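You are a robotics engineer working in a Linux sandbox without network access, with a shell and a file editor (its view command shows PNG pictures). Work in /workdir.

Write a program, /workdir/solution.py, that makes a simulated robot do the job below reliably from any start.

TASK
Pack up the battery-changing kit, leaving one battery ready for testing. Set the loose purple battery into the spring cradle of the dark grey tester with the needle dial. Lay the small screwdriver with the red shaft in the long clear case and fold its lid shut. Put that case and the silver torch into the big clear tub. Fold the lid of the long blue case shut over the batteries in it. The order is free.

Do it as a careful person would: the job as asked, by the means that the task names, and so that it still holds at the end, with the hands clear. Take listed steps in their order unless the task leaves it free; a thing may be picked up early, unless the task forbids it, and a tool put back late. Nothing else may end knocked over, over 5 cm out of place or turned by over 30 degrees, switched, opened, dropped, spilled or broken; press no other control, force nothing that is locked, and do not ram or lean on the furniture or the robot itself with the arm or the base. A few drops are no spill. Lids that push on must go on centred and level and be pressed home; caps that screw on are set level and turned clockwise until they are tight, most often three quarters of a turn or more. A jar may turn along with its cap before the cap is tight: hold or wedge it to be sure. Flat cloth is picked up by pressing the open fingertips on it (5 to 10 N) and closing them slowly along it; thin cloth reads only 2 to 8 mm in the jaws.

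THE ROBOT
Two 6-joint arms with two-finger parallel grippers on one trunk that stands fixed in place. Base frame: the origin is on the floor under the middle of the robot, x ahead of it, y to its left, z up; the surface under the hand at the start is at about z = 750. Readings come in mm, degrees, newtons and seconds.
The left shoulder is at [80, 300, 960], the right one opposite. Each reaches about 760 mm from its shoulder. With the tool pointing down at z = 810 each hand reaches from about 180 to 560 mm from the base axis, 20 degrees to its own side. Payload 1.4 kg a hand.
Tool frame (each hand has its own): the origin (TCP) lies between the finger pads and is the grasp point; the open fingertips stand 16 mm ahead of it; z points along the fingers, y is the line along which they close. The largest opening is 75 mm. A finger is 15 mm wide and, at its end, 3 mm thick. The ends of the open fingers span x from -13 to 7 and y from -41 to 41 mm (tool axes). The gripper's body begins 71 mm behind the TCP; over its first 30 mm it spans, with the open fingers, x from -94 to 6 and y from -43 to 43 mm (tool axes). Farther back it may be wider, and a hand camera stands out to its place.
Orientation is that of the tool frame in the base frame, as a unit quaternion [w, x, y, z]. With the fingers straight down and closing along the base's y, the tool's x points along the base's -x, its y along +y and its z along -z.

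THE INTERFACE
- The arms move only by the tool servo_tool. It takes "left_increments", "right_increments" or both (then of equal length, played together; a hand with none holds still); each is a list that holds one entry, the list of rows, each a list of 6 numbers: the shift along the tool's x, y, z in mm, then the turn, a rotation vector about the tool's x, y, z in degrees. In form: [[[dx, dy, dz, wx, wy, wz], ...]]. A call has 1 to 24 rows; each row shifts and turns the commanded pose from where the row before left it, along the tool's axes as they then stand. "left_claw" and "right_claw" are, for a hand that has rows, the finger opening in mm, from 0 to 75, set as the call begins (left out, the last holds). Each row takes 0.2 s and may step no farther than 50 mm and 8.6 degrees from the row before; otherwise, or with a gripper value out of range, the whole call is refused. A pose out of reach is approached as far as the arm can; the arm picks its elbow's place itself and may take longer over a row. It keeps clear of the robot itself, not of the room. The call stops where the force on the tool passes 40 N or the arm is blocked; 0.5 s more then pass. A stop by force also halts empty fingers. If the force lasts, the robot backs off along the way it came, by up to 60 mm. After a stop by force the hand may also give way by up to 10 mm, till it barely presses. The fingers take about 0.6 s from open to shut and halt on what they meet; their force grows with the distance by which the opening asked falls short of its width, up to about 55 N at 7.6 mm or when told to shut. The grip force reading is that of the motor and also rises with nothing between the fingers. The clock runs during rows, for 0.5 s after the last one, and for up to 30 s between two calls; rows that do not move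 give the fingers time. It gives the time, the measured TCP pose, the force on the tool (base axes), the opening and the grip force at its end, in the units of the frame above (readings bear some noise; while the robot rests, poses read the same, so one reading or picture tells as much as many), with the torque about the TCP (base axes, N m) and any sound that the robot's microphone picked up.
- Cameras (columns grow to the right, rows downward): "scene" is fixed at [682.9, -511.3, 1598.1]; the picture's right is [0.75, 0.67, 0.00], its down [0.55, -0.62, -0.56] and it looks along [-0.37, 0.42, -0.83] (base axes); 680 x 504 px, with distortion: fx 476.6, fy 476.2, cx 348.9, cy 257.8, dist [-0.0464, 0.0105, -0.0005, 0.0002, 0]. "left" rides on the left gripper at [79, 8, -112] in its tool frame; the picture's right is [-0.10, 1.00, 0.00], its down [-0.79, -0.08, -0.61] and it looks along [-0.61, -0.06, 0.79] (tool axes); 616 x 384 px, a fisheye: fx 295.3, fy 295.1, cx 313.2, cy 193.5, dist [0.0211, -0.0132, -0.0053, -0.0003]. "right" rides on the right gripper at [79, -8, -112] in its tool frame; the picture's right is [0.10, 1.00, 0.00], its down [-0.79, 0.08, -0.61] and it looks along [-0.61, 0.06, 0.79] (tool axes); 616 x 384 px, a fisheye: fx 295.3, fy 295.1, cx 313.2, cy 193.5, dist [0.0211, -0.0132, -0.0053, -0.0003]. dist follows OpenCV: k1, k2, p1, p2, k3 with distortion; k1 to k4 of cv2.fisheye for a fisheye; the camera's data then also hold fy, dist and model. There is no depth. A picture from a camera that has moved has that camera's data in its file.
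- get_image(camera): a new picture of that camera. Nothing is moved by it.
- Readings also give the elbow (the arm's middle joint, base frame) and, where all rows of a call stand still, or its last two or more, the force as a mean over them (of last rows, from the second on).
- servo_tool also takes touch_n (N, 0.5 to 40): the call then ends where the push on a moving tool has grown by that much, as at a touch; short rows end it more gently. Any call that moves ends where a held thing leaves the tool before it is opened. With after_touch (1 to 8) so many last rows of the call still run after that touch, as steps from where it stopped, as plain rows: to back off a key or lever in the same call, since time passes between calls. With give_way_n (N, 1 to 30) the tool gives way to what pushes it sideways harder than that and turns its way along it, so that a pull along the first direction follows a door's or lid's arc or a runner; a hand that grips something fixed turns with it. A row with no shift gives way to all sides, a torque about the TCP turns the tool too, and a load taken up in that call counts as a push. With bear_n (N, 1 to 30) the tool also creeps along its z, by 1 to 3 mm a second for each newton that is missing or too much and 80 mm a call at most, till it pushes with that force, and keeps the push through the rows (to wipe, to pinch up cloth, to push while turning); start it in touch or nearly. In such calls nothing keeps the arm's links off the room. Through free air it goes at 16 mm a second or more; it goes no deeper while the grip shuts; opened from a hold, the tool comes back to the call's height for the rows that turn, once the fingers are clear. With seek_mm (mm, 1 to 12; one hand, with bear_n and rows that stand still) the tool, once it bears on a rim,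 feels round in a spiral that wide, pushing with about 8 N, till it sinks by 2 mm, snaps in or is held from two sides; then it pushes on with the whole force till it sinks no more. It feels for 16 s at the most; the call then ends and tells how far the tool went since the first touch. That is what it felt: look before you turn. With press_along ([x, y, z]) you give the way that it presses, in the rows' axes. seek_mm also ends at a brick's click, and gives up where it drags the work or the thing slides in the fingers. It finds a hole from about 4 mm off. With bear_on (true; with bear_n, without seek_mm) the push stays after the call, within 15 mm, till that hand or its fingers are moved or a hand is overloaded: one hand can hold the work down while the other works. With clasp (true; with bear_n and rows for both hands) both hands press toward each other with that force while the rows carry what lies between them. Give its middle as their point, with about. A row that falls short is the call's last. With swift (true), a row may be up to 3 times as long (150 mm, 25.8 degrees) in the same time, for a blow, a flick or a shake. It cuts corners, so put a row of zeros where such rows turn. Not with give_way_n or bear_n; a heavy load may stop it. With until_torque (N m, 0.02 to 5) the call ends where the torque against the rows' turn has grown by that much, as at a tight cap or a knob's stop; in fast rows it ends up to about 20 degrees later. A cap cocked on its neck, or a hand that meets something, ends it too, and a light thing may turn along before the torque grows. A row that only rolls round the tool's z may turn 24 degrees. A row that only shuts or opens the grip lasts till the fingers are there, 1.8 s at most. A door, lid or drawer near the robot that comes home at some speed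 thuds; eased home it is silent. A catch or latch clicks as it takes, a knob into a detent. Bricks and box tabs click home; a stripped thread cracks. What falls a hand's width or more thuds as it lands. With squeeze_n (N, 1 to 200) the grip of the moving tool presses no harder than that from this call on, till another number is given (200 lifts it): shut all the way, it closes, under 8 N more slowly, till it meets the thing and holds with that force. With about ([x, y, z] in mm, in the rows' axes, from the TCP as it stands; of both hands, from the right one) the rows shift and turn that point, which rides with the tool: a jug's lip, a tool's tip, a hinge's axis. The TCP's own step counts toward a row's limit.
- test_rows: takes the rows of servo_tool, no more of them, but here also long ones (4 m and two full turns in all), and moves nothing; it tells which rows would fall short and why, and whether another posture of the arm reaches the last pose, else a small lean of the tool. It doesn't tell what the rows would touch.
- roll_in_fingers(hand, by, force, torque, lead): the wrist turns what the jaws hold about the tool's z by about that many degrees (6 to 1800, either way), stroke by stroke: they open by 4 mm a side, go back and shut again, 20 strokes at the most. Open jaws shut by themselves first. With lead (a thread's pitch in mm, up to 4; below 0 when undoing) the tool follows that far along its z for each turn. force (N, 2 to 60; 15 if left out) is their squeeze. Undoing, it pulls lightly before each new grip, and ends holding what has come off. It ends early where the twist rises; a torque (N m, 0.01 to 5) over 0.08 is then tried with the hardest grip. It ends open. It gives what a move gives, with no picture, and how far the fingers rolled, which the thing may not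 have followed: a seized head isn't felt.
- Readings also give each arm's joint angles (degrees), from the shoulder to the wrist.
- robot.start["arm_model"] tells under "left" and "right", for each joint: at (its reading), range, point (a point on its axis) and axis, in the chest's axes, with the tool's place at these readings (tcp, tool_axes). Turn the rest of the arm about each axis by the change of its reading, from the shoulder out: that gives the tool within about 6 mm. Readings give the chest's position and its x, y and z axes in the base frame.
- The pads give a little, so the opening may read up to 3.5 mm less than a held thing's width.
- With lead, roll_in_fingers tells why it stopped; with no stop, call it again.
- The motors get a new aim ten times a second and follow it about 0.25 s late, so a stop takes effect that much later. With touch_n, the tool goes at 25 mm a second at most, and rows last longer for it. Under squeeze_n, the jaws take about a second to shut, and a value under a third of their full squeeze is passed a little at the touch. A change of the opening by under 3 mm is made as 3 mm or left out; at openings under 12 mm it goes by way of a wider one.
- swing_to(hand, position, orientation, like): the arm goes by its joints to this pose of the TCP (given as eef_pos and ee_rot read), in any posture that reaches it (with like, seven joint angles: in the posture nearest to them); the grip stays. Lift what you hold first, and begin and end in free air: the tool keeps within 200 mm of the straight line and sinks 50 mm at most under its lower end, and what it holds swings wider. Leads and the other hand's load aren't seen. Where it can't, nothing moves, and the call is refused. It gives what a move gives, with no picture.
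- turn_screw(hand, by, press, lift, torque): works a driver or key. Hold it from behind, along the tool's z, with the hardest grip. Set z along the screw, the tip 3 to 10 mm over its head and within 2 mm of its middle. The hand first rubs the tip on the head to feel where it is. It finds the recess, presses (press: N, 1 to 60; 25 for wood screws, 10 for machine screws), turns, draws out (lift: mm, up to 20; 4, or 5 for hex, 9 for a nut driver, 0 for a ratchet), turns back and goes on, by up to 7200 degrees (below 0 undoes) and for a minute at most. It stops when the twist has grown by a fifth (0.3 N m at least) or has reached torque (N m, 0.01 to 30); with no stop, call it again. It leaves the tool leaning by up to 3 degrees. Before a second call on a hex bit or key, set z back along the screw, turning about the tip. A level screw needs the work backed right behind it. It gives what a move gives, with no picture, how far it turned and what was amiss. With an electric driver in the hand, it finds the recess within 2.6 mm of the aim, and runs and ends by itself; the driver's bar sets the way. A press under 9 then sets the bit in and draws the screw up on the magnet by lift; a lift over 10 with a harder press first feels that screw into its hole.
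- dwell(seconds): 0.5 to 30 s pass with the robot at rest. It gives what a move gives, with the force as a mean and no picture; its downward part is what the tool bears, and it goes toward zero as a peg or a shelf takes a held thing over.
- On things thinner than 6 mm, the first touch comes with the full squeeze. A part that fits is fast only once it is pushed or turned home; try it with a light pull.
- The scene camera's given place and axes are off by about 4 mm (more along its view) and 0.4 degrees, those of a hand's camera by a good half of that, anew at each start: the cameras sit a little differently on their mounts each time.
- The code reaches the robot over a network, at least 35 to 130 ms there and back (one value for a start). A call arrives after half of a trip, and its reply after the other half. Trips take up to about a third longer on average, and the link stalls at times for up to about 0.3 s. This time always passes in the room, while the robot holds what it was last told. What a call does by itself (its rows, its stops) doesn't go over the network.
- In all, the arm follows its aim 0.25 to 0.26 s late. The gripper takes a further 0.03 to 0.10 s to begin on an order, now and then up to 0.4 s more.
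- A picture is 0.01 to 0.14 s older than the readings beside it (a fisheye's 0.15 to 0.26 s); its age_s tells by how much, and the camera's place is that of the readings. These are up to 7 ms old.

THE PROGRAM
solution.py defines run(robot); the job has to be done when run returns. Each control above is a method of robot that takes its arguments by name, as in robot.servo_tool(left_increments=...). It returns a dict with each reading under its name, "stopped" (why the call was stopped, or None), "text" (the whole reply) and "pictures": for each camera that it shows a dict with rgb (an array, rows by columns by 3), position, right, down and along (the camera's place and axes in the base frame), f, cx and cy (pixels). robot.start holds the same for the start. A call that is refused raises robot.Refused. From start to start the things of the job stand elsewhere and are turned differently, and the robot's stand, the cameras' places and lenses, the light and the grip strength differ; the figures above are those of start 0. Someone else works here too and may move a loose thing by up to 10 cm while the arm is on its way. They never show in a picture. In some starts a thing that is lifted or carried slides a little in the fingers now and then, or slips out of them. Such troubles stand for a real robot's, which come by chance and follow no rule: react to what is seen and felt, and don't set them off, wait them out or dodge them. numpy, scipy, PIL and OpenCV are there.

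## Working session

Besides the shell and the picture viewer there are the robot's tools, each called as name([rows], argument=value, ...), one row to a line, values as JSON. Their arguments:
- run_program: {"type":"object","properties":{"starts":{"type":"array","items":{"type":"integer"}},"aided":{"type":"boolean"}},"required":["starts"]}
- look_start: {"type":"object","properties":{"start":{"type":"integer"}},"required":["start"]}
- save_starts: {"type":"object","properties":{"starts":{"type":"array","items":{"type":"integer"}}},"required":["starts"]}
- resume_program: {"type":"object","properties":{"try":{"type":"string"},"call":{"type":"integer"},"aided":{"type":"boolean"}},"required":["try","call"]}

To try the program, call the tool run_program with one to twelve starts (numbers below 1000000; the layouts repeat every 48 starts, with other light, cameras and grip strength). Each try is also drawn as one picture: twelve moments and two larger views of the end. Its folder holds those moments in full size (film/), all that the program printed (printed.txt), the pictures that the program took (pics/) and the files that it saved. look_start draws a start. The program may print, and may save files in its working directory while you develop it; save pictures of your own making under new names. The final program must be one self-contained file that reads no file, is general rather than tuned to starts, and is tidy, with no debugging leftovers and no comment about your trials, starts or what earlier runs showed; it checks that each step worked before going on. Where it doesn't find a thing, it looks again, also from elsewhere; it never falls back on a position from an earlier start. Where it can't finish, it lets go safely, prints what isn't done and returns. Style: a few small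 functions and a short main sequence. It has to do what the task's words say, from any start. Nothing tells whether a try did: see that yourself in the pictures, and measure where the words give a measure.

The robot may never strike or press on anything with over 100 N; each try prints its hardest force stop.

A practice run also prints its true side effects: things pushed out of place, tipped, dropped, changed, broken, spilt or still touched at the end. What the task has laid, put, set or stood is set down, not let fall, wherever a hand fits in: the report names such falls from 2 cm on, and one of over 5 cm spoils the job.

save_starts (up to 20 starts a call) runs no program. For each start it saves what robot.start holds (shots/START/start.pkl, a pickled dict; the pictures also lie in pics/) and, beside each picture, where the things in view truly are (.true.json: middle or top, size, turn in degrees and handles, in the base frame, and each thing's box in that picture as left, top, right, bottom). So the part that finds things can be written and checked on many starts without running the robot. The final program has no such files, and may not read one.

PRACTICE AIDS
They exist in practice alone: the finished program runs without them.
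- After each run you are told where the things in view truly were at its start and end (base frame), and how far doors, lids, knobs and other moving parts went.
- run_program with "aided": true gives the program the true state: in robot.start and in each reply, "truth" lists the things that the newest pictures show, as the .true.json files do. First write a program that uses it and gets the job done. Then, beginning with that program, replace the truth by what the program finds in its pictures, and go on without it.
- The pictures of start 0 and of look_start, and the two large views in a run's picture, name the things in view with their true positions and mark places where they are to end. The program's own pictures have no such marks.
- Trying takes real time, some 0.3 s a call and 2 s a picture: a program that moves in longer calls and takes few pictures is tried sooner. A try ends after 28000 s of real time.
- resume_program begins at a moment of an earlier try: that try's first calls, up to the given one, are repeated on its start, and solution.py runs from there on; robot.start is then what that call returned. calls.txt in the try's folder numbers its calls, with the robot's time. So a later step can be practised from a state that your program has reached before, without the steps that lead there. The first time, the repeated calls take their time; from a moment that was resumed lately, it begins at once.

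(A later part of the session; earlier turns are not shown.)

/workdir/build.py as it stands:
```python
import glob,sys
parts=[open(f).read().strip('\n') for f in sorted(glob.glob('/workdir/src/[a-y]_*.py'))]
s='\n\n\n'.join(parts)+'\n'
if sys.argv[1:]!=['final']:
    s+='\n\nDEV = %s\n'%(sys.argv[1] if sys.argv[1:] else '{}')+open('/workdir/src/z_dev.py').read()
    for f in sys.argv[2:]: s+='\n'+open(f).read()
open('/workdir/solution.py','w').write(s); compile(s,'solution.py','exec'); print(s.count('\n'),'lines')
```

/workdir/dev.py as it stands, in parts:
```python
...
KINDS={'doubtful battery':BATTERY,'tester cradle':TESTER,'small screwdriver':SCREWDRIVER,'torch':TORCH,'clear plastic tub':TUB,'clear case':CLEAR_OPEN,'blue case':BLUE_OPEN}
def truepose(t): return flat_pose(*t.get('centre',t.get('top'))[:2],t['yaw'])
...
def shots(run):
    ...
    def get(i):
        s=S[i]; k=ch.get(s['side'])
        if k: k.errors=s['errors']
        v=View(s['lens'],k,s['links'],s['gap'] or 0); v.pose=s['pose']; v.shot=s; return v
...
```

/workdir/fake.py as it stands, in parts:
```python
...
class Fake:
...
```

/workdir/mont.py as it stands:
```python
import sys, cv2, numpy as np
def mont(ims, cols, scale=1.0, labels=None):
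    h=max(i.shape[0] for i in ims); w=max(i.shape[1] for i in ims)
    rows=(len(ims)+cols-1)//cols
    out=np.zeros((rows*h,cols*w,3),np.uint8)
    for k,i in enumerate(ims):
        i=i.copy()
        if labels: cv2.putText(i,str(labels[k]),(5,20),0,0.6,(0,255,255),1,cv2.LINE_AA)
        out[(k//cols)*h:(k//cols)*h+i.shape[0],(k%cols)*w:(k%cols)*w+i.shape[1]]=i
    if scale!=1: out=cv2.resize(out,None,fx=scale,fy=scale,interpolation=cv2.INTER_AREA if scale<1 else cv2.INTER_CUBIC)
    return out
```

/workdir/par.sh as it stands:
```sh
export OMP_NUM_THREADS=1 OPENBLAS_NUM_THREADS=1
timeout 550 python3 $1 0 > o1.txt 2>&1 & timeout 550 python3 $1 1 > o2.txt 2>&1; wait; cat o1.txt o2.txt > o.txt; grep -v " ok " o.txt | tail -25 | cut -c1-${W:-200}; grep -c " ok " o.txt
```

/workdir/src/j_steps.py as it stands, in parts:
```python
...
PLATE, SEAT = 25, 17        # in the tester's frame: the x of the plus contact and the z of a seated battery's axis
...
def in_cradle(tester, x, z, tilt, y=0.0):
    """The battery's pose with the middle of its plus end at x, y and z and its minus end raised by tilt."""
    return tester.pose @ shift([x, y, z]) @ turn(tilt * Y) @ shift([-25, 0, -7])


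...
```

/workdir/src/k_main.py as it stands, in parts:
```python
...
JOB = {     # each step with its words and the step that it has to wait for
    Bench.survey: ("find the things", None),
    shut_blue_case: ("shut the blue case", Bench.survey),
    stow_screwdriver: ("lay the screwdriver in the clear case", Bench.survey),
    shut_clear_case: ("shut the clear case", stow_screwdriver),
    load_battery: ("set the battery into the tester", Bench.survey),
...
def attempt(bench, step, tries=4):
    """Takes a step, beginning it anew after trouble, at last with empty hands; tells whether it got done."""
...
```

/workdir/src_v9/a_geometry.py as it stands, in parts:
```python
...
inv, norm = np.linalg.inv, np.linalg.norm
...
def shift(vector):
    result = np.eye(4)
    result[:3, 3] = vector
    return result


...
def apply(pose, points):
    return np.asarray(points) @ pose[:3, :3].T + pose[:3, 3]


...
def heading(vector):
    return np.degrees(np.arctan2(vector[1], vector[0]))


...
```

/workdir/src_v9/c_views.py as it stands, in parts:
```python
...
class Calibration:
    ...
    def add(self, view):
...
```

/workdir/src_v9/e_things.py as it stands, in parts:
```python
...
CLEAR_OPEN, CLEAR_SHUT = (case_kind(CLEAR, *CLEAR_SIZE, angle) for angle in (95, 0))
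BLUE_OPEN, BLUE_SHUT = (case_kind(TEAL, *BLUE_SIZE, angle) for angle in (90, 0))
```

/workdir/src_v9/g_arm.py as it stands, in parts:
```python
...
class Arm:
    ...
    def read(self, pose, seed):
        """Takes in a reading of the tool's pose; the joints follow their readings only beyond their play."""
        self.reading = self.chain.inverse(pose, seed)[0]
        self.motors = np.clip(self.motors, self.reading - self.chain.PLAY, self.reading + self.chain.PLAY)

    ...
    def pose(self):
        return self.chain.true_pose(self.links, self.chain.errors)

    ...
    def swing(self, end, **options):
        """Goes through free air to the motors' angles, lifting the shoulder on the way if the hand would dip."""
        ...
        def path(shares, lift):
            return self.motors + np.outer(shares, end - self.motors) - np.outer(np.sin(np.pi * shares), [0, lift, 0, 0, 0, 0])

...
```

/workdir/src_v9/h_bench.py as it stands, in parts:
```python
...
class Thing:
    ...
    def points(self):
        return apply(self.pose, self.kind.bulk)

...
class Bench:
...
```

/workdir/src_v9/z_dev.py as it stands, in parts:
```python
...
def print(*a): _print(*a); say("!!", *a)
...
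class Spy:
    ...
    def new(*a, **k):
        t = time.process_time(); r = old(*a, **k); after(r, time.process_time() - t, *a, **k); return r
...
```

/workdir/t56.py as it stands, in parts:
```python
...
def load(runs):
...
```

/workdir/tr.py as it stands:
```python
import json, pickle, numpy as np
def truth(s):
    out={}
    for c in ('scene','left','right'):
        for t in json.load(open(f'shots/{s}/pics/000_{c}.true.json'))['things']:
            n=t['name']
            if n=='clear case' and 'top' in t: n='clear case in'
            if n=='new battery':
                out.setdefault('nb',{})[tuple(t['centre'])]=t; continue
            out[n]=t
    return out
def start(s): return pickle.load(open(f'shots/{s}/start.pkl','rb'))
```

```bash
cd /workdir && cat src/d_room.py src/b_chain.py
```

```text
# ---------------------------------------------------------------- shapes and room to move

DOWN = np.diag([-1.0, 1, -1, 1])
FREE_AIR = TABLE + 140
AMPLE = 16.0
NOTHING = np.zeros((0, 4))
FINGER = np.array([                 # sections along the tool's z: z, x from, x to, thickness
    (16, -5, 5, 3), (0, -21, 6, 5.5), (-20, -41, 7, 11), (-34, -60, 8, 16), (-43, -92, 9, 22), (-62, -92, 10, 22)])
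FINGER_MARKS = np.array([[5.3, -39.3, 12.5], [5.3, 39.3, 12.5]])


def block(low, high, spacing=6.0):
    """Points that fill a box."""
    return lattice(*(np.linspace(a, b, int(np.ceil((b - a) / spacing)) + 1) for a, b in zip(low, high)))


def rounded_square(half, z, count=48, stretch=1.018):
    """A level ring that is a little longer along y than along x."""
    around = np.linspace(0, 2 * np.pi, count, endpoint=False)
    ring = np.c_[np.cos(around), np.sin(around), 0 * around]
    return half * ring / norm(ring, 3.4, axis=1, keepdims=True) * [1 / stretch, stretch, 0] + z * Z


def balls(points, radius=0.0):
    return np.c_[points, np.full(len(points), radius)]


def placed(pose, shape):
    return np.c_[apply(pose, shape[:, :3]), shape[:, 3]]


@functools.lru_cache
def hand_shape(gap):
    """The hand as balls in the tool's frame: rows of x, y, z and radius."""
    pieces = [[[80, 0, -118, 22], [-44, 0, -105, 34], [-82, 0, -88, 22], [-44, 0, -165, 40], [-44, 0, -235, 48]],
              balls(block((0, 0, -118), (60, 0, -118), 15), 10), balls(lattice(range(-86, 1, 12), [-36, 36], [-72]), 9),
              balls(lattice([-86, -1], [-22, -7, 7, 22], [-72]), 9)]
    for z in (14.5, 8, 0, -10, -21, -34, -52):
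        back, front, thickness = (np.interp(-z, -FINGER[:, 0], FINGER[:, i]) for i in (1, 2, 3))
        xs = np.linspace(back + thickness / 3, front - thickness / 3, int((front - back) / (thickness / 2 + 6)) + 2)
        pieces.append(balls(lattice(xs, [(gap + thickness) / 2, -(gap + thickness) / 2], [z]), thickness / 2))
    return np.vstack(pieces)


def lowest(poses, shape):
    return np.min(poses[..., 2, :3] @ shape[:, :3].T - shape[:, 3], -1) + poses[..., 2, 3]


def raised(poses, shape, floor):
    """The poses, lifted as far as it takes to keep the shape above a floor."""
    poses = np.array(poses)
    poses[..., 2, 3] += np.maximum(0, floor - lowest(poses, shape))
    return poses


def leaning(chain, position, yaw, lean):
    """A pose with the fingers down, but leaning away from the arm's foot."""
    return shift(position) @ turn(lean * unit(np.cross(position - chain.points[0], Z))) @ turn(yaw * Z) @ DOWN


class Room:
    """What a hand has to keep clear of: a floor, the beam that bears the arms and the given points."""
    BEAM = np.vstack([block((160, -430, 796), (160, 430, 860)), block((60, -430, 860), (160, 430, 860), 8)])

    def __init__(self, clouds, floor=TABLE):
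        self.tree, self.floor = cKDTree(np.vstack([self.BEAM, *clouds])), floor

    def clearance(self, poses, shape):
        """For each pose, how far the shape stays from everything."""
        poses = np.array(poses)
        points = shape[:, :3] @ poses[:, :3, :3].transpose(0, 2, 1) + poses[:, None, :3, 3]
        free = np.where(shape[:, 2] < -25, points[..., 2] - self.floor, np.inf)
        for part in (shape[:, 3] <= 11, shape[:, 3] > 11):
            nearest = self.tree.query(points[:, part], distance_upper_bound=AMPLE + shape[part, 3].max(initial=0))[0]
            free[:, part] = np.minimum(free[:, part], nearest)
        return np.min(free - shape[:, 3], 1, initial=np.inf)

    def crowding(self, poses, shape):
        """For each pose, what it costs to come so close to things."""
        clearance = self.clearance(poses, shape)
        return np.where(clearance > 2, 40 / clearance.clip(2, AMPLE) - 40 / AMPLE, np.inf)


BODY = Room([rounded_square(48, z) + [60, y, 0] for y in (-300, 300) for z in range(860, 1020, 8)], floor=0)


def clears_body(chain, stations, shape):
    """Whether the robot, which goes by its motors' angles, will let the hand pass by its own body."""
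    way = np.linspace(stations[:-1], stations[1:], 6).reshape(-1, 6)
    return BODY.clearance([chain.forward(motors)[0] for motors in way], shape).min() > 12


def cheapest(options, rate, budget):
    """The best outcome of rate(option, budget left) over (cost, option) pairs, that cost added; or None."""
    best = None
    for cost, option in sorted(options, key=lambda pair: pair[0]):
        if cost + 0.3 >= budget:
            break
        outcome = rate(option, budget - cost)
        if outcome and outcome.cost + cost < budget:
            budget = outcome.cost + cost
            best = outcome._replace(cost=budget)
    return best


class Route(NamedTuple):
    """A way down from free air: its top, a pose just short of the goal, and the goal."""
    cost: float
    top: np.ndarray = None
    near: np.ndarray = None
    goal: np.ndarray = None


def route_to(chain, goal, shape, room, budget, load=NOTHING):
    """The roomiest way down to a pose, or None; the camera sees that pose from its top, and its last leg runs along the fingers.

    The shape has to keep clear of the room all the way, the load only higher up, where it could catch on a rim.
    """
    near = goal @ shift(-32 * Z)
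    stations, efforts = zip(chain.reach(goal), chain.reach(near))
    if max(efforts) >= budget or not clears_body(chain, stations, shape):
        return None
    shape = np.vstack([shape, balls([apply(inv(goal), chain.forward(stations[0])[1][4])], 48)])
    least = room.crowding(between(near, goal, 8), shape).max()
    outward = unit((goal[:3, 3] - chain.points[0]) * [1, 1, 0])

    def rate(bend, budget):
        for back in (0, 35, 70, 105):
            top = raised(nudged(near @ shift(-back * Z), np.r_[-bend[0] * outward, bend[1] * np.cross(outward, Z)]), shape, FREE_AIR)
            if chain.sees(top, goal[:3, 3]):
                break
        if not chain.may_reach(top[None])[0]:
            return None
        way = np.array(between(top, near, 9))
        cost = max(room.crowding(way, shape).max(), room.crowding(way[way[:, 2, 3] > goal[2, 3] + 75], load).max(initial=0)) - least
        motors, effort = chain.reach(top) if cost < budget else (None, np.inf)
        if effort < budget and clears_body(chain, [stations[1], motors], shape[:-1]):
            return Route(max(cost, 0) + effort, top, near, goal)

    bends = (0, 0), (30, 0), (0, 12), (30, 12), (70, 0), (70, 12), (0, 24), (-30, 0)
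    repeats = sum(norm((goal - old) * [100, 100, 100, 1]) < 12 for old in chain.tried)
    return cheapest([(least + max(efforts) + 2.5 * repeats + 0.02 * i, bend) for i, bend in enumerate(bends)], rate, budget)


def best_route(chain, costs, goals, shape, room, budget, load=NOTHING):
    """The best route to any of an array of goals, each of which has a cost of its own."""
    likely = chain.may_reach(goals) & (costs < budget)
    if not likely.any():
        return None
    options = [(cost + crowding, (goal, crowding)) for cost, goal, crowding
               in zip(costs[likely], goals[likely], room.crowding(goals[likely], shape))]

    def rate(option, budget):
        route = route_to(chain, option[0], shape, room, budget + option[1], load)
        return route and route._replace(cost=route.cost - option[1])

    return cheapest(options, rate, budget)
# ---------------------------------------------------------------- the arm's model

WRIST = np.array([-44, 0, -166])


class Chain:
    """One arm's kinematics, as read from the motors and as it truly stands.

    errors holds the joints' zero errors (6), the camera's shift and turn on its mount (6)
    and the shift and lean of the arm's foot (6).
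    """
    ERROR_SPREAD = np.array([1, 1, 1, 3, 2, 2, 0.5, 0.5, 0.8, 0.3, 0.3, 0.3, 10, 10, 6, 0.5, 1, 0.1])
    SAG = np.array([0, 0.04, 0.13, 0.55, 0.8, 0])       # degrees for each N m
    MASSES = np.array([0, 1.3, 1.0, 0.35, 0.35, 0.7])   # kg, of the link after each joint
    STIFFNESS = np.array([70, 88, 90, 13, 5, 4])        # N m for each radian that a joint is held off its aim
    PLAY = np.array([0.145, 0.01, 0, 0, 0.04, 0.02])    # degrees that a joint trails its reading

    def __init__(self, start, side):
        model = start["arm_model"][side]
        chest = frame(start["chest axes"], start["chest position"])
        self.used = [i for i, axis in enumerate(model["axis"]) if np.any(axis)]
        self.home = np.array(model["at"])[self.used]
        self.limits = np.array(model["range"])[self.used]
        self.points = apply(chest, np.array(model["point"])[self.used])
        self.axes = np.array(model["axis"])[self.used] @ chest[:3, :3].T
        self.axes /= norm(self.axes, axis=1, keepdims=True)
        self.tool = chest @ frame(model["tool_axes"], model["tcp"])
        self.mount = inv(self.tool) @ camera_pose(start["pictures"][side])
        self.errors, self.likely_errors = np.zeros(18), np.zeros(18)
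        self.tried = []     # the poses that the hand has gone for; after trouble another is preferred

    def forward(self, joints):
        """The tool's pose and each joint's point and axis."""
        pose, points, axes = np.eye(4), [], []
        for point, axis, angle in zip(self.points, self.axes, joints - self.home):
            points.append(pose[:3, :3] @ point + pose[:3, 3])
            axes.append(pose[:3, :3] @ axis)
            link = turn(axis * angle)
            link[:3, 3] = point - link[:3, :3] @ point
            pose = pose @ link
        return pose @ self.tool, np.array(points), np.array(axes)

    def inverse(self, pose, seed):
        """The joint angles nearest to seed that give the pose, and how far they miss it."""
        joints, weight = np.array(seed, float), np.array([1, 1, 1, 200, 200, 200])
        for _ in range(30):
            now, points, axes = self.forward(joints)
            turn_left = cv2.Rodrigues(pose[:3, :3] @ now[:3, :3].T)[0].ravel()
            miss = np.r_[pose[:3, 3] - now[:3, 3], turn_left] * weight
            if norm(miss) < 0.02:
                break
            slope = np.vstack([np.cross(axes, now[:3, 3] - points).T, axes.T]) * weight[:, None]
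            step = np.degrees(np.linalg.solve(slope.T @ slope + 9 * np.eye(6), slope.T @ miss))
            joints = np.clip(joints + step / max(1, abs(step).max() / 25), *self.limits.T)
        return joints, norm(miss)

    def sag(self, joints):
        """How far each joint gives under the arm's own weight."""
        tool, points, axes = self.forward(joints)
        centres = np.array([points[0], points[1:3].mean(0), points[2:4].mean(0), points[3],
                            points[4], apply(tool, [-43, 0, -90])])
        moments = [self.MASSES[i:] @ (centres[i:] - points[i]) for i in range(6)]
        return self.SAG * np.sum(np.cross(moments, -0.00981 * Z) * axes, 1)

    def strain(self, joints, force):
        """How far beyond these angles the joints have to aim for the tool to push with a force."""
        tool, points, axes = self.forward(joints)
        return np.degrees(np.sum(np.cross(tool[:3, 3] - points, force / 1000) * axes, 1) / self.STIFFNESS)

    def lean(self, errors):
        return shift(self.points[0]) @ step_pose(errors[12:]) @ shift(-self.points[0])

    def true_pose(self, links, errors):
        """The tool's true pose; links are the motors' angles with the sag added."""
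        return self.lean(errors) @ self.forward(links + errors[:6])[0]

    def true_mount(self, errors):
        return step_pose(errors[6:12]) @ self.mount

    def true_camera(self, links, errors):
        return self.true_pose(links, errors) @ self.true_mount(errors)

    def motors_for(self, pose, seed=None):
        """The motors' angles that truly give the pose, and how far they miss it."""
        if seed is None:
            bearing = heading(apply(pose, WRIST) - self.points[0])
            roll = (heading(-pose[:3, 0]) - bearing + 180) % 360 - 180
            seed = [bearing * self.axes[0, 2], 40, 90, 30, 90, roll * self.axes[5, 2]]
        links, miss = self.inverse(inv(self.lean(self.errors)) @ pose, seed)
        return links - self.errors[:6] - self.sag(links), miss

    def may_reach(self, poses):
        """A quick test, for an array of poses, of the elbow's stretch and the wrist's roll."""
        wrists = poses[:, :3, :3] @ WRIST + poses[:, :3, 3] - self.points[0]
        outward = unit(wrists * [1, 1, 0])
        across = np.cross(Z, outward)
        last_links = unit(poses[:, :3, 2] - across * np.sum(across * poses[:, :3, 2], 1, keepdims=True))
        stretch = norm(wrists - 74 * last_links - 20 * outward - 41 * Z, axis=1)
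        return (stretch < 510) & (np.sum(across * poses[:, :3, 1], 1) > -0.5)

    def sees(self, pose, point):
        """Whether a point lies well within the picture of the hand's camera."""
        right, down, along = apply(inv(pose @ self.mount), point)
        return abs(down) < 0.54 * along and abs(right) < along

    def reach(self, pose):
        """The motors' angles for a pose, and what it costs to come so near to a straight elbow or a joint's end."""
        if not self.may_reach(pose[None])[0]:
            return None, np.inf
        motors, miss = self.motors_for(pose)
        spare = np.minimum(motors - self.limits[:, 0], self.limits[:, 1] - motors).min()
        if miss > 0.2 or spare < 3 or motors[2] < 33:
            return None, np.inf
        return motors, (max(0, 44 - motors[2]) ** 2 + max(0, 8 - spare) ** 2) / 2
```

```bash
cd /workdir && cat t74.py; for r in runs/0*; do [ -f $r/log.txt ] && grep -H -E "has been moved|not where it was" $r/log.txt | head -2; done | cut -c1-120
```

```text
# fuzz: fake robot with a true world, noisy holds, slips and moves; looks for crashes
exec(open("fake.py").read().split("if __name__")[0])
import traceback
W={}; rng=None; B=None
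def noisy(p,s=0.7): return p@step_pose(rng.normal(size=6)*[s,s,0,0,0,s])
def find(s,views,area=None,margin=0,freedoms=FLAT):
    if rng.random()<0.03 or any(a.held is s for a in B.arms): return False
    s.move_to(noisy(W[s.name])); s.known=True; return True
Thing.find=find
def seek(b,t):
    for arm in [a for a in b.arms if a.held] or b.arms[:1]:
        b.use(arm); arm.swing(b.LOOKOUTS[0],claw=None if arm.held else 75)
    return t.find([]) or t.find([])
Bench.seek=seek
def fit_outline(kind,pose,*a): return Sighting(pose,float(any(kind is k for k in (CLEAR_SHUT,BLUE_SHUT))))
def scatter(th,p,r,yaw):
    for _ in range(40):
        a=rng.uniform(0,6.3); new=flat_pose(*(p[:2,3]+rng.uniform(0,r)*np.array([np.cos(a),np.sin(a)])),heading(p[:3,0])+rng.uniform(-yaw,yaw))
        room=Room([apply(W[t.name],t.kind.bulk) for t in B.things if t is not th])
        if room.clearance([new],balls(th.kind.bulk))[0]>4 and apply(new,th.kind.bulk)[:,0].min()>B.area[0][0]+5: return new
_lg=let_go
def let_go(arm,base):
    th=arm.held; _lg(arm,base); W[th.name]=noisy(th.pose,2)
    if base>TABLE+9: W[th.name]=in_cradle(B.tester,PLATE,SEAT+2,4)
def press_battery(b): _pb(b); W['battery']=W['tester']@shift([0,0,10])
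_drag2=drag_tub
def drag_tub(b,m):
    W['tub']=shift(m)@W['tub']
    for t in b.tub.contents: W[t.name]=shift(m)@W[t.name]
    b.robot.shifted=True; _cf=b.confirm; b.confirm=lambda *a:np.eye(4)
    try: _drag2(b,m)
    finally: del b.confirm
_pick2=pick
def pick(b,th,plan):
    _pick2(b,th,plan); a=plan.arm; a.take(th,a.hold@step_pose(rng.normal(size=6)*[1.5,0,1.5,0,1,0]))
    if rng.random()<0.12:
        new=scatter(th,th.pose,40,30)
        if new is not None: W[th.name]=new; b.robot.gap[a.side]=0; PICKS.append('SLIP')
_ap2=approach
def approach(b,arm,th,route,*a,**k):
    if th and rng.random()<0.04 and W[th.name][2,3]<TABLE+1 and not th.contents and not (th is b.tester and on_cradle(b)):
        new=scatter(th,W[th.name],100,15)
        if new is not None: W[th.name]=new; PICKS.append('MOVE:'+th.name[:5])
    return _ap2(b,arm,th,route,*a,**k)
_init=Bench.__init__
def init(b,r):
    global B; _init(b,r); B=b
Bench.__init__=init
def survey(b):
    T=truth(N)
    for th,nm in zip(b.things,('small screwdriver','torch','doubtful battery','clear case','blue case','tester cradle','clear plastic tub')): W[th.name]=th.pose=truepose(T[nm]); th.known=True
    for a in b.arms: a.chain.errors[16]=-1; a.chain.errors[12:15]=rng.normal(size=3)*[6,6,3]; a.swing(b.PARKED)
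    e=b.tester.pose[0,3]-369; b.area=(e,-720),(e+600,620)
old=Bench.survey; JOB={(survey if k is old else k):(v[0],survey if v[1] is old else v[1]) for k,v in JOB.items()}
_p=print; MSG=[]
def print(*a,**k): MSG.append(' '.join(map(str,a)))
seed=int(open('seed.txt').read())
for N in (range(int(sys.argv[1]),48,2) if len(sys.argv)==2 else map(int,sys.argv[2:])):
    rng=np.random.default_rng(N+seed); PICKS=[]; MSG.clear(); t=time.time()
    try: run(Fake(N)); bad=[m for m in MSG if 'Not done' in m]
    except Exception: bad=[traceback.format_exc()[-600:]]
    _p(N,'BAD %s %s'%(bad,list(dict.fromkeys(MSG))) if bad else 'ok',' '.join(p for p in PICKS if not p.isdigit()),'cpu %.0f'%(time.time()-t),flush=True)
runs/008_start1/log.txt:!! stow_case: the clear case has been moved
runs/008_start1/log.txt:!! stow_case: the clear case has been moved
runs/012_start0/log.txt:!! load_battery: the battery has been moved
runs/012_start0/log.txt:!! load_battery: the battery has been moved
runs/015_start14/log.txt:!! stow_case: the clear case has been moved
runs/017_start22/log.txt:!! load_battery: the tester has been moved
runs/017_start4/log.txt:!! load_battery: the screwdriver has been moved
runs/017_start4/log.txt:!! load_battery: the battery has been moved
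runs/018_start17/log.txt:!! stow_case: the tub has been moved
runs/018_start17/log.txt:!! stow_torch: the tub has been moved
runs/018_start22/log.txt:!! stow_torch: the tub has been moved
runs/018_start4/log.txt:!! stow_screwdriver: the tub has been moved
runs/018_start4/log.txt:!! load_battery: the tester has been moved
runs/019_start23/log.txt:!! load_battery: the tester has been moved
runs/019_start23/log.txt:!! stow_case: the tub has been moved
runs/021_start19/log.txt:!! stow_screwdriver: the clear case has been moved
runs/022_start27/log.txt:!! stow_screwdriver: the tub has been moved
runs/022_start32/log.txt:!! load_battery: the battery is not where it was
runs/022_start32/log.txt:!! stow_case: the tester has been moved
runs/022_start33/log.txt:!! load_battery: the tester is not where it was
runs/022_start33/log.txt:!! stow_case: the tub is not where it was
runs/033_start35/log.txt:!! stow_case: the clear case is not where it was
runs/033_start38/log.txt:!! stow_torch: the torch is not where it was
runs/039_start41/log.txt:!! stow_case: the tub has been moved
runs/039_start44/log.txt:!! stow_torch: the torch is not where it was
runs/042_start106/log.txt:!! stow_torch: the torch is not where it was
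runs/045_start112/log.txt:!! stow_case: the tub has been moved
runs/051_start126/log.txt:!! stow_case: the tub has been moved
runs/051_start127/log.txt:!! stow_case: the clear case is not where it was
runs/051_start132/log.txt:!! stow_case: the tub is not where it was
```

```bash
cd /workdir && cat > t85.py <<'E'
from dev import *
import os
NM={'doubtful battery':'battery','tester cradle':'tester','small screwdriver':'screwdriver','torch':'torch','clear plastic tub':'tub','clear case':'clear case','blue case':'blue case'}
for run in sorted(glob.glob('runs/0[1-5]*')):
    if not os.path.exists(run+'/shots.pkl'): continue
    try: st,S=pickle.load(open(run+'/shots.pkl','rb'))
    except Exception: continue
    last={}; everheld=set()
    for i,s in enumerate(S):
        if s.get('held'): everheld.add(s['held'])
        T={}
        for t in s['truth'] or []:
            if t['name'] in KINDS and 'now' not in t and ('centre' in t or t['name']=='tester cradle'): T[t['name']]=t
        moved=[]
        for n,t in T.items():
            p=truepose(t)
            if n in last and norm(p[:2,3]-last[n][:2,3])>25 and NM[n] not in everheld and not any(x.get('held')==NM[n] for x in S[i:i+2]) and t.get('centre',t.get('top'))[2]<812: moved.append((n,last[n],p))
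            last[n]=p
        for n,a,b in moved:
            if n=='small screwdriver' and 'screwdriver' in everheld: continue
            kind=KINDS[n]
            cl={NM[m]:round(cKDTree(apply(last[m],KINDS[m].bulk)[:,:2]).query(apply(b,kind.bulk)[:,:2])[0].min()) for m in last if m!=n}
            print(run[5:],i,NM[n],(b-a)[:2,3],'turn %.0f'%heading((inv(a)@b)[:3,0]),sorted(cl.items(),key=lambda x:x[1])[:2])
E
python3 t85.py
```

```text
012_start1 42 torch [-25.  77.] turn 2 [('tub', 50), ('clear case', 82)]
015_start14 51 torch [43. 76.] turn -3 [('tub', 19), ('blue case', 81)]
015_start9 32 tub [  0. -26.] turn -8 [('blue case', 17), ('tester', 73)]
015_start9 45 torch [ 10. -88.] turn 2 [('blue case', 110), ('tub', 129)]
016_start14 3 tub [ 17. -49.] turn -0 [('blue case', 2), ('tester', 80)]
016_start9 11 tub [-61.  53.] turn 0 [('clear case', 0), ('tester', 4)]
017_start22 29 tester [-88.  19.] turn -7 [('battery', 0), ('clear case', 30)]
018_start17 52 tester [-197.  364.] turn 107 [('clear case', 560), ('screwdriver', 590)]
018_start4 15 tub [ 83. -53.] turn 1 [('blue case', 72), ('tester', 98)]
021_start24 54 torch [ 11. -74.] turn -0 [('blue case', 68), ('tub', 98)]
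022_start27 15 tub [ 55. -26.] turn -0 [('blue case', 10), ('tester', 61)]
022_start27 39 tester [-33.  -8.] turn 6 [('battery', 3), ('clear case', 8)]
022_start32 40 tester [-41.   4.] turn 4 [('battery', 1), ('clear case', 1)]
022_start32 62 tester [-100.  -14.] turn -8 [('clear case', 0), ('battery', 24)]
033_start38 32 battery [ 44. -27.] turn 2 [('tester', 3), ('clear case', 100)]
033_start38 53 torch [ 44. -71.] turn 3 [('tub', 8), ('blue case', 85)]
039_start34 67 torch [-134.  161.] turn -151 [('tub', 136), ('clear case', 169)]
039_start41 62 tub [ 65. -39.] turn -1 [('blue case', 8), ('tester', 63)]
039_start44 65 torch [ 76. -15.] turn -14 [('tub', 1), ('blue case', 43)]
042_start106 90 torch [35. 62.] turn 3 [('tub', 7), ('clear case', 96)]
045_start112 61 tub [53. 32.] turn 2 [('tester', 10), ('battery', 25)]
045_start113 45 tester [-49.  19.] turn -5 [('clear case', 0), ('screwdriver', 19)]
045_start113 91 tester [32. -1.] turn -1 [('battery', 30), ('tub', 62)]
051_start126 63 tub [91. -9.] turn -0 [('tester', 36), ('battery', 50)]
051_start132 57 tub [ 72. -36.] turn 0 [('blue case', 4), ('tester', 73)]
052_start124 2 tub [-67. -25.] turn 1 [('torch', 1), ('blue case', 4)]
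052_start124 18 screwdriver [-27. -10.] turn 1 [('clear case', 19), ('tub', 35)]
052_start124 23 screwdriver [56. 22.] turn 1 [('clear case', 19), ('tub', 35)]
052_start124 23 tub [56. 22.] turn 1 [('clear case', 0), ('blue case', 24)]
```

```bash
cd /workdir && cat > t86.py <<'E'
# fuzz: one thing stands elsewhere (moved by 50..100 mm, close to a neighbour); can its steps still be planned?
exec(open("fake.py").read().split("if __name__")[0])
import os,traceback
_p=print; MSG=[]
def print(*a,**k): MSG.append(' '.join(map(str,a)))
WHO=os.environ.get('WHO','torch'); REP=int(os.environ.get('REP',2)); seed=int(os.environ.get('SEED',0))
def flatgap(b,th,pose):
    return min((cKDTree(t.points()[:,:2]).query(apply(pose,th.kind.bulk)[:,:2])[0].min() if not inside(t,apply(pose,th.kind.bulk)) and not inside2(th,pose,t) else -1,t.name) for t in b.things if t is not th)
def hull(P): return cv2.convexHull(np.float32(P[:,:2]))
def inside(t,P): return cv2.intersectConvexConvex(hull(t.points()),hull(P))[0]>0
def inside2(*a): return False
def one(n,rng):
    global PICKS
    r=Fake(n); b=Bench(r); T=truth(n); PICKS=[]; MSG.clear(); t=time.time()
    for th,nm in zip(b.things,('small screwdriver','torch','doubtful battery','clear case','blue case','tester cradle','clear plastic tub')): th.pose=truepose(T[nm]); th.known=True
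    for a in b.arms: a.chain.errors[16]=-1; a.swing(b.PARKED)
    e=b.tester.pose[0,3]-369; b.area=(e,-720),(e+600,620)
    steps=list(JOB)[1:]
    first={'torch':stow_torch,'tub':stow_case,'clear case':stow_screwdriver,'battery':load_battery,'tester':load_battery,'screwdriver':stow_screwdriver,'blue case':shut_blue_case}[WHO]
    last={'torch':return_tub,'tub':return_tub,'clear case':stow_case,'battery':load_battery,'tester':load_battery,'screwdriver':stow_screwdriver,'blue case':shut_blue_case}[WHO]
    if first is not shut_blue_case: b.blue_case.kind=BLUE_SHUT
    if first in (stow_torch,stow_case,load_battery): b.clear_case.kind=CLEAR_SHUT; b.things.remove(b.screwdriver)
    if first in (stow_torch,stow_case): b.battery.pose=in_cradle(b.tester,PLATE,SEAT,0)
    if first is stow_torch: attempt(b,stow_case,1)
    th=next(t for t in b.things if t.name==WHO)
    keep=[t for t in b.things]; b.things=[t for t in b.things if t not in b.tub.contents]
    for _ in range(300):
        a=rng.uniform(0,6.3); mv=rng.uniform(50,100)*np.array([np.cos(a),np.sin(a),0]); new=shift(mv)@th.pose
        gap=flatgap(b,th,new)
        if gap[0]>0 and apply(new,th.kind.bulk)[:,0].min()>e+5: break
    else: return _p(n,' ok no move')
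    b.things=keep; th.pose=new
    ok=[]
    for st in steps[steps.index(first):steps.index(last)+1]:
        if st is load_battery and WHO=='clear case': b.battery.pose=in_cradle(b.tester,PLATE,SEAT,0); continue
        ok.append(attempt(b,st,3))
    _p(n,'ok' if all(ok) else 'BAD %s'%list(dict.fromkeys(MSG)),'to',new[:2,3].round(),'gap %.0f %s'%gap,' '.join(PICKS),'cpu %.0f'%(time.time()-t),flush=True)
for n in (range(int(sys.argv[1]),48,2) if len(sys.argv)==2 else map(int,sys.argv[2:])):
    for k in range(REP): one(n,np.random.default_rng([n,k,seed]))
E
WHO=torch REP=3 W=260 bash par.sh t86.py; wc -l o.txt
```

```text
144
144 o.txt
```

```bash
cd /workdir && grep -E "gap [0-9] " o.txt | head -8; WHO=tub REP=2 W=260 bash par.sh t86.py; wc -l o.txt; grep -c DRAG o.txt
```

```text
0 ok to [ 315. -361.] gap 3 tub clear:l 0 0 clear:r 0 2 torch:r 1 1 cpu 5
0 ok to [ 305. -346.] gap 7 tub clear:l 0 0 clear:r 0 2 torch:r 1 1 cpu 5
8 ok to [ 238. -114.] gap 9 tub clear:l 0 6 torch:l 9 0 torch:r 0 1 cpu 13
26 ok to [ 361. -216.] gap 4 tub clear:l 0 0 clear:r 0 5 torch:r 6 1 cpu 7
30 ok to [ 339. -246.] gap 4 blue case clear:l 0 0 clear:r 0 4 torch:r 0 1 cpu 5
38 ok to [396.  -6.] gap 1 tub clear:l 0 0 clear:r 0 4 torch:r 0 5 cpu 6
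44 ok to [ 353. -182.] gap 3 tub clear:l 0 0 clear:r 0 3 torch:r 2 4 cpu 5
46 ok to [ 349. -137.] gap 7 tub clear:l 0 14 torch:r 5 0 torch:r 0 1 cpu 10
41 BAD ['stow_torch: neither hand can take the torch to its place'] to [ 382. -192.] gap 12 torch clear:l 0 0 clear:r 0 2 cpu 24
95
96 o.txt
5
```

```bash
cd /workdir && python3 build.py "dict(states=1)"; (export OMP_NUM_THREADS=1 OPENBLAS_NUM_THREADS=1; for w in battery tester "clear case" screwdriver "blue case"; do for k in 0 1; do WHO="$w" REP=2 nice python3 t86.py $k; done > "f86_${w// /_}.txt" 2>&1; done) > /dev/null 2>&1 &
```

```text
1972 lines
```

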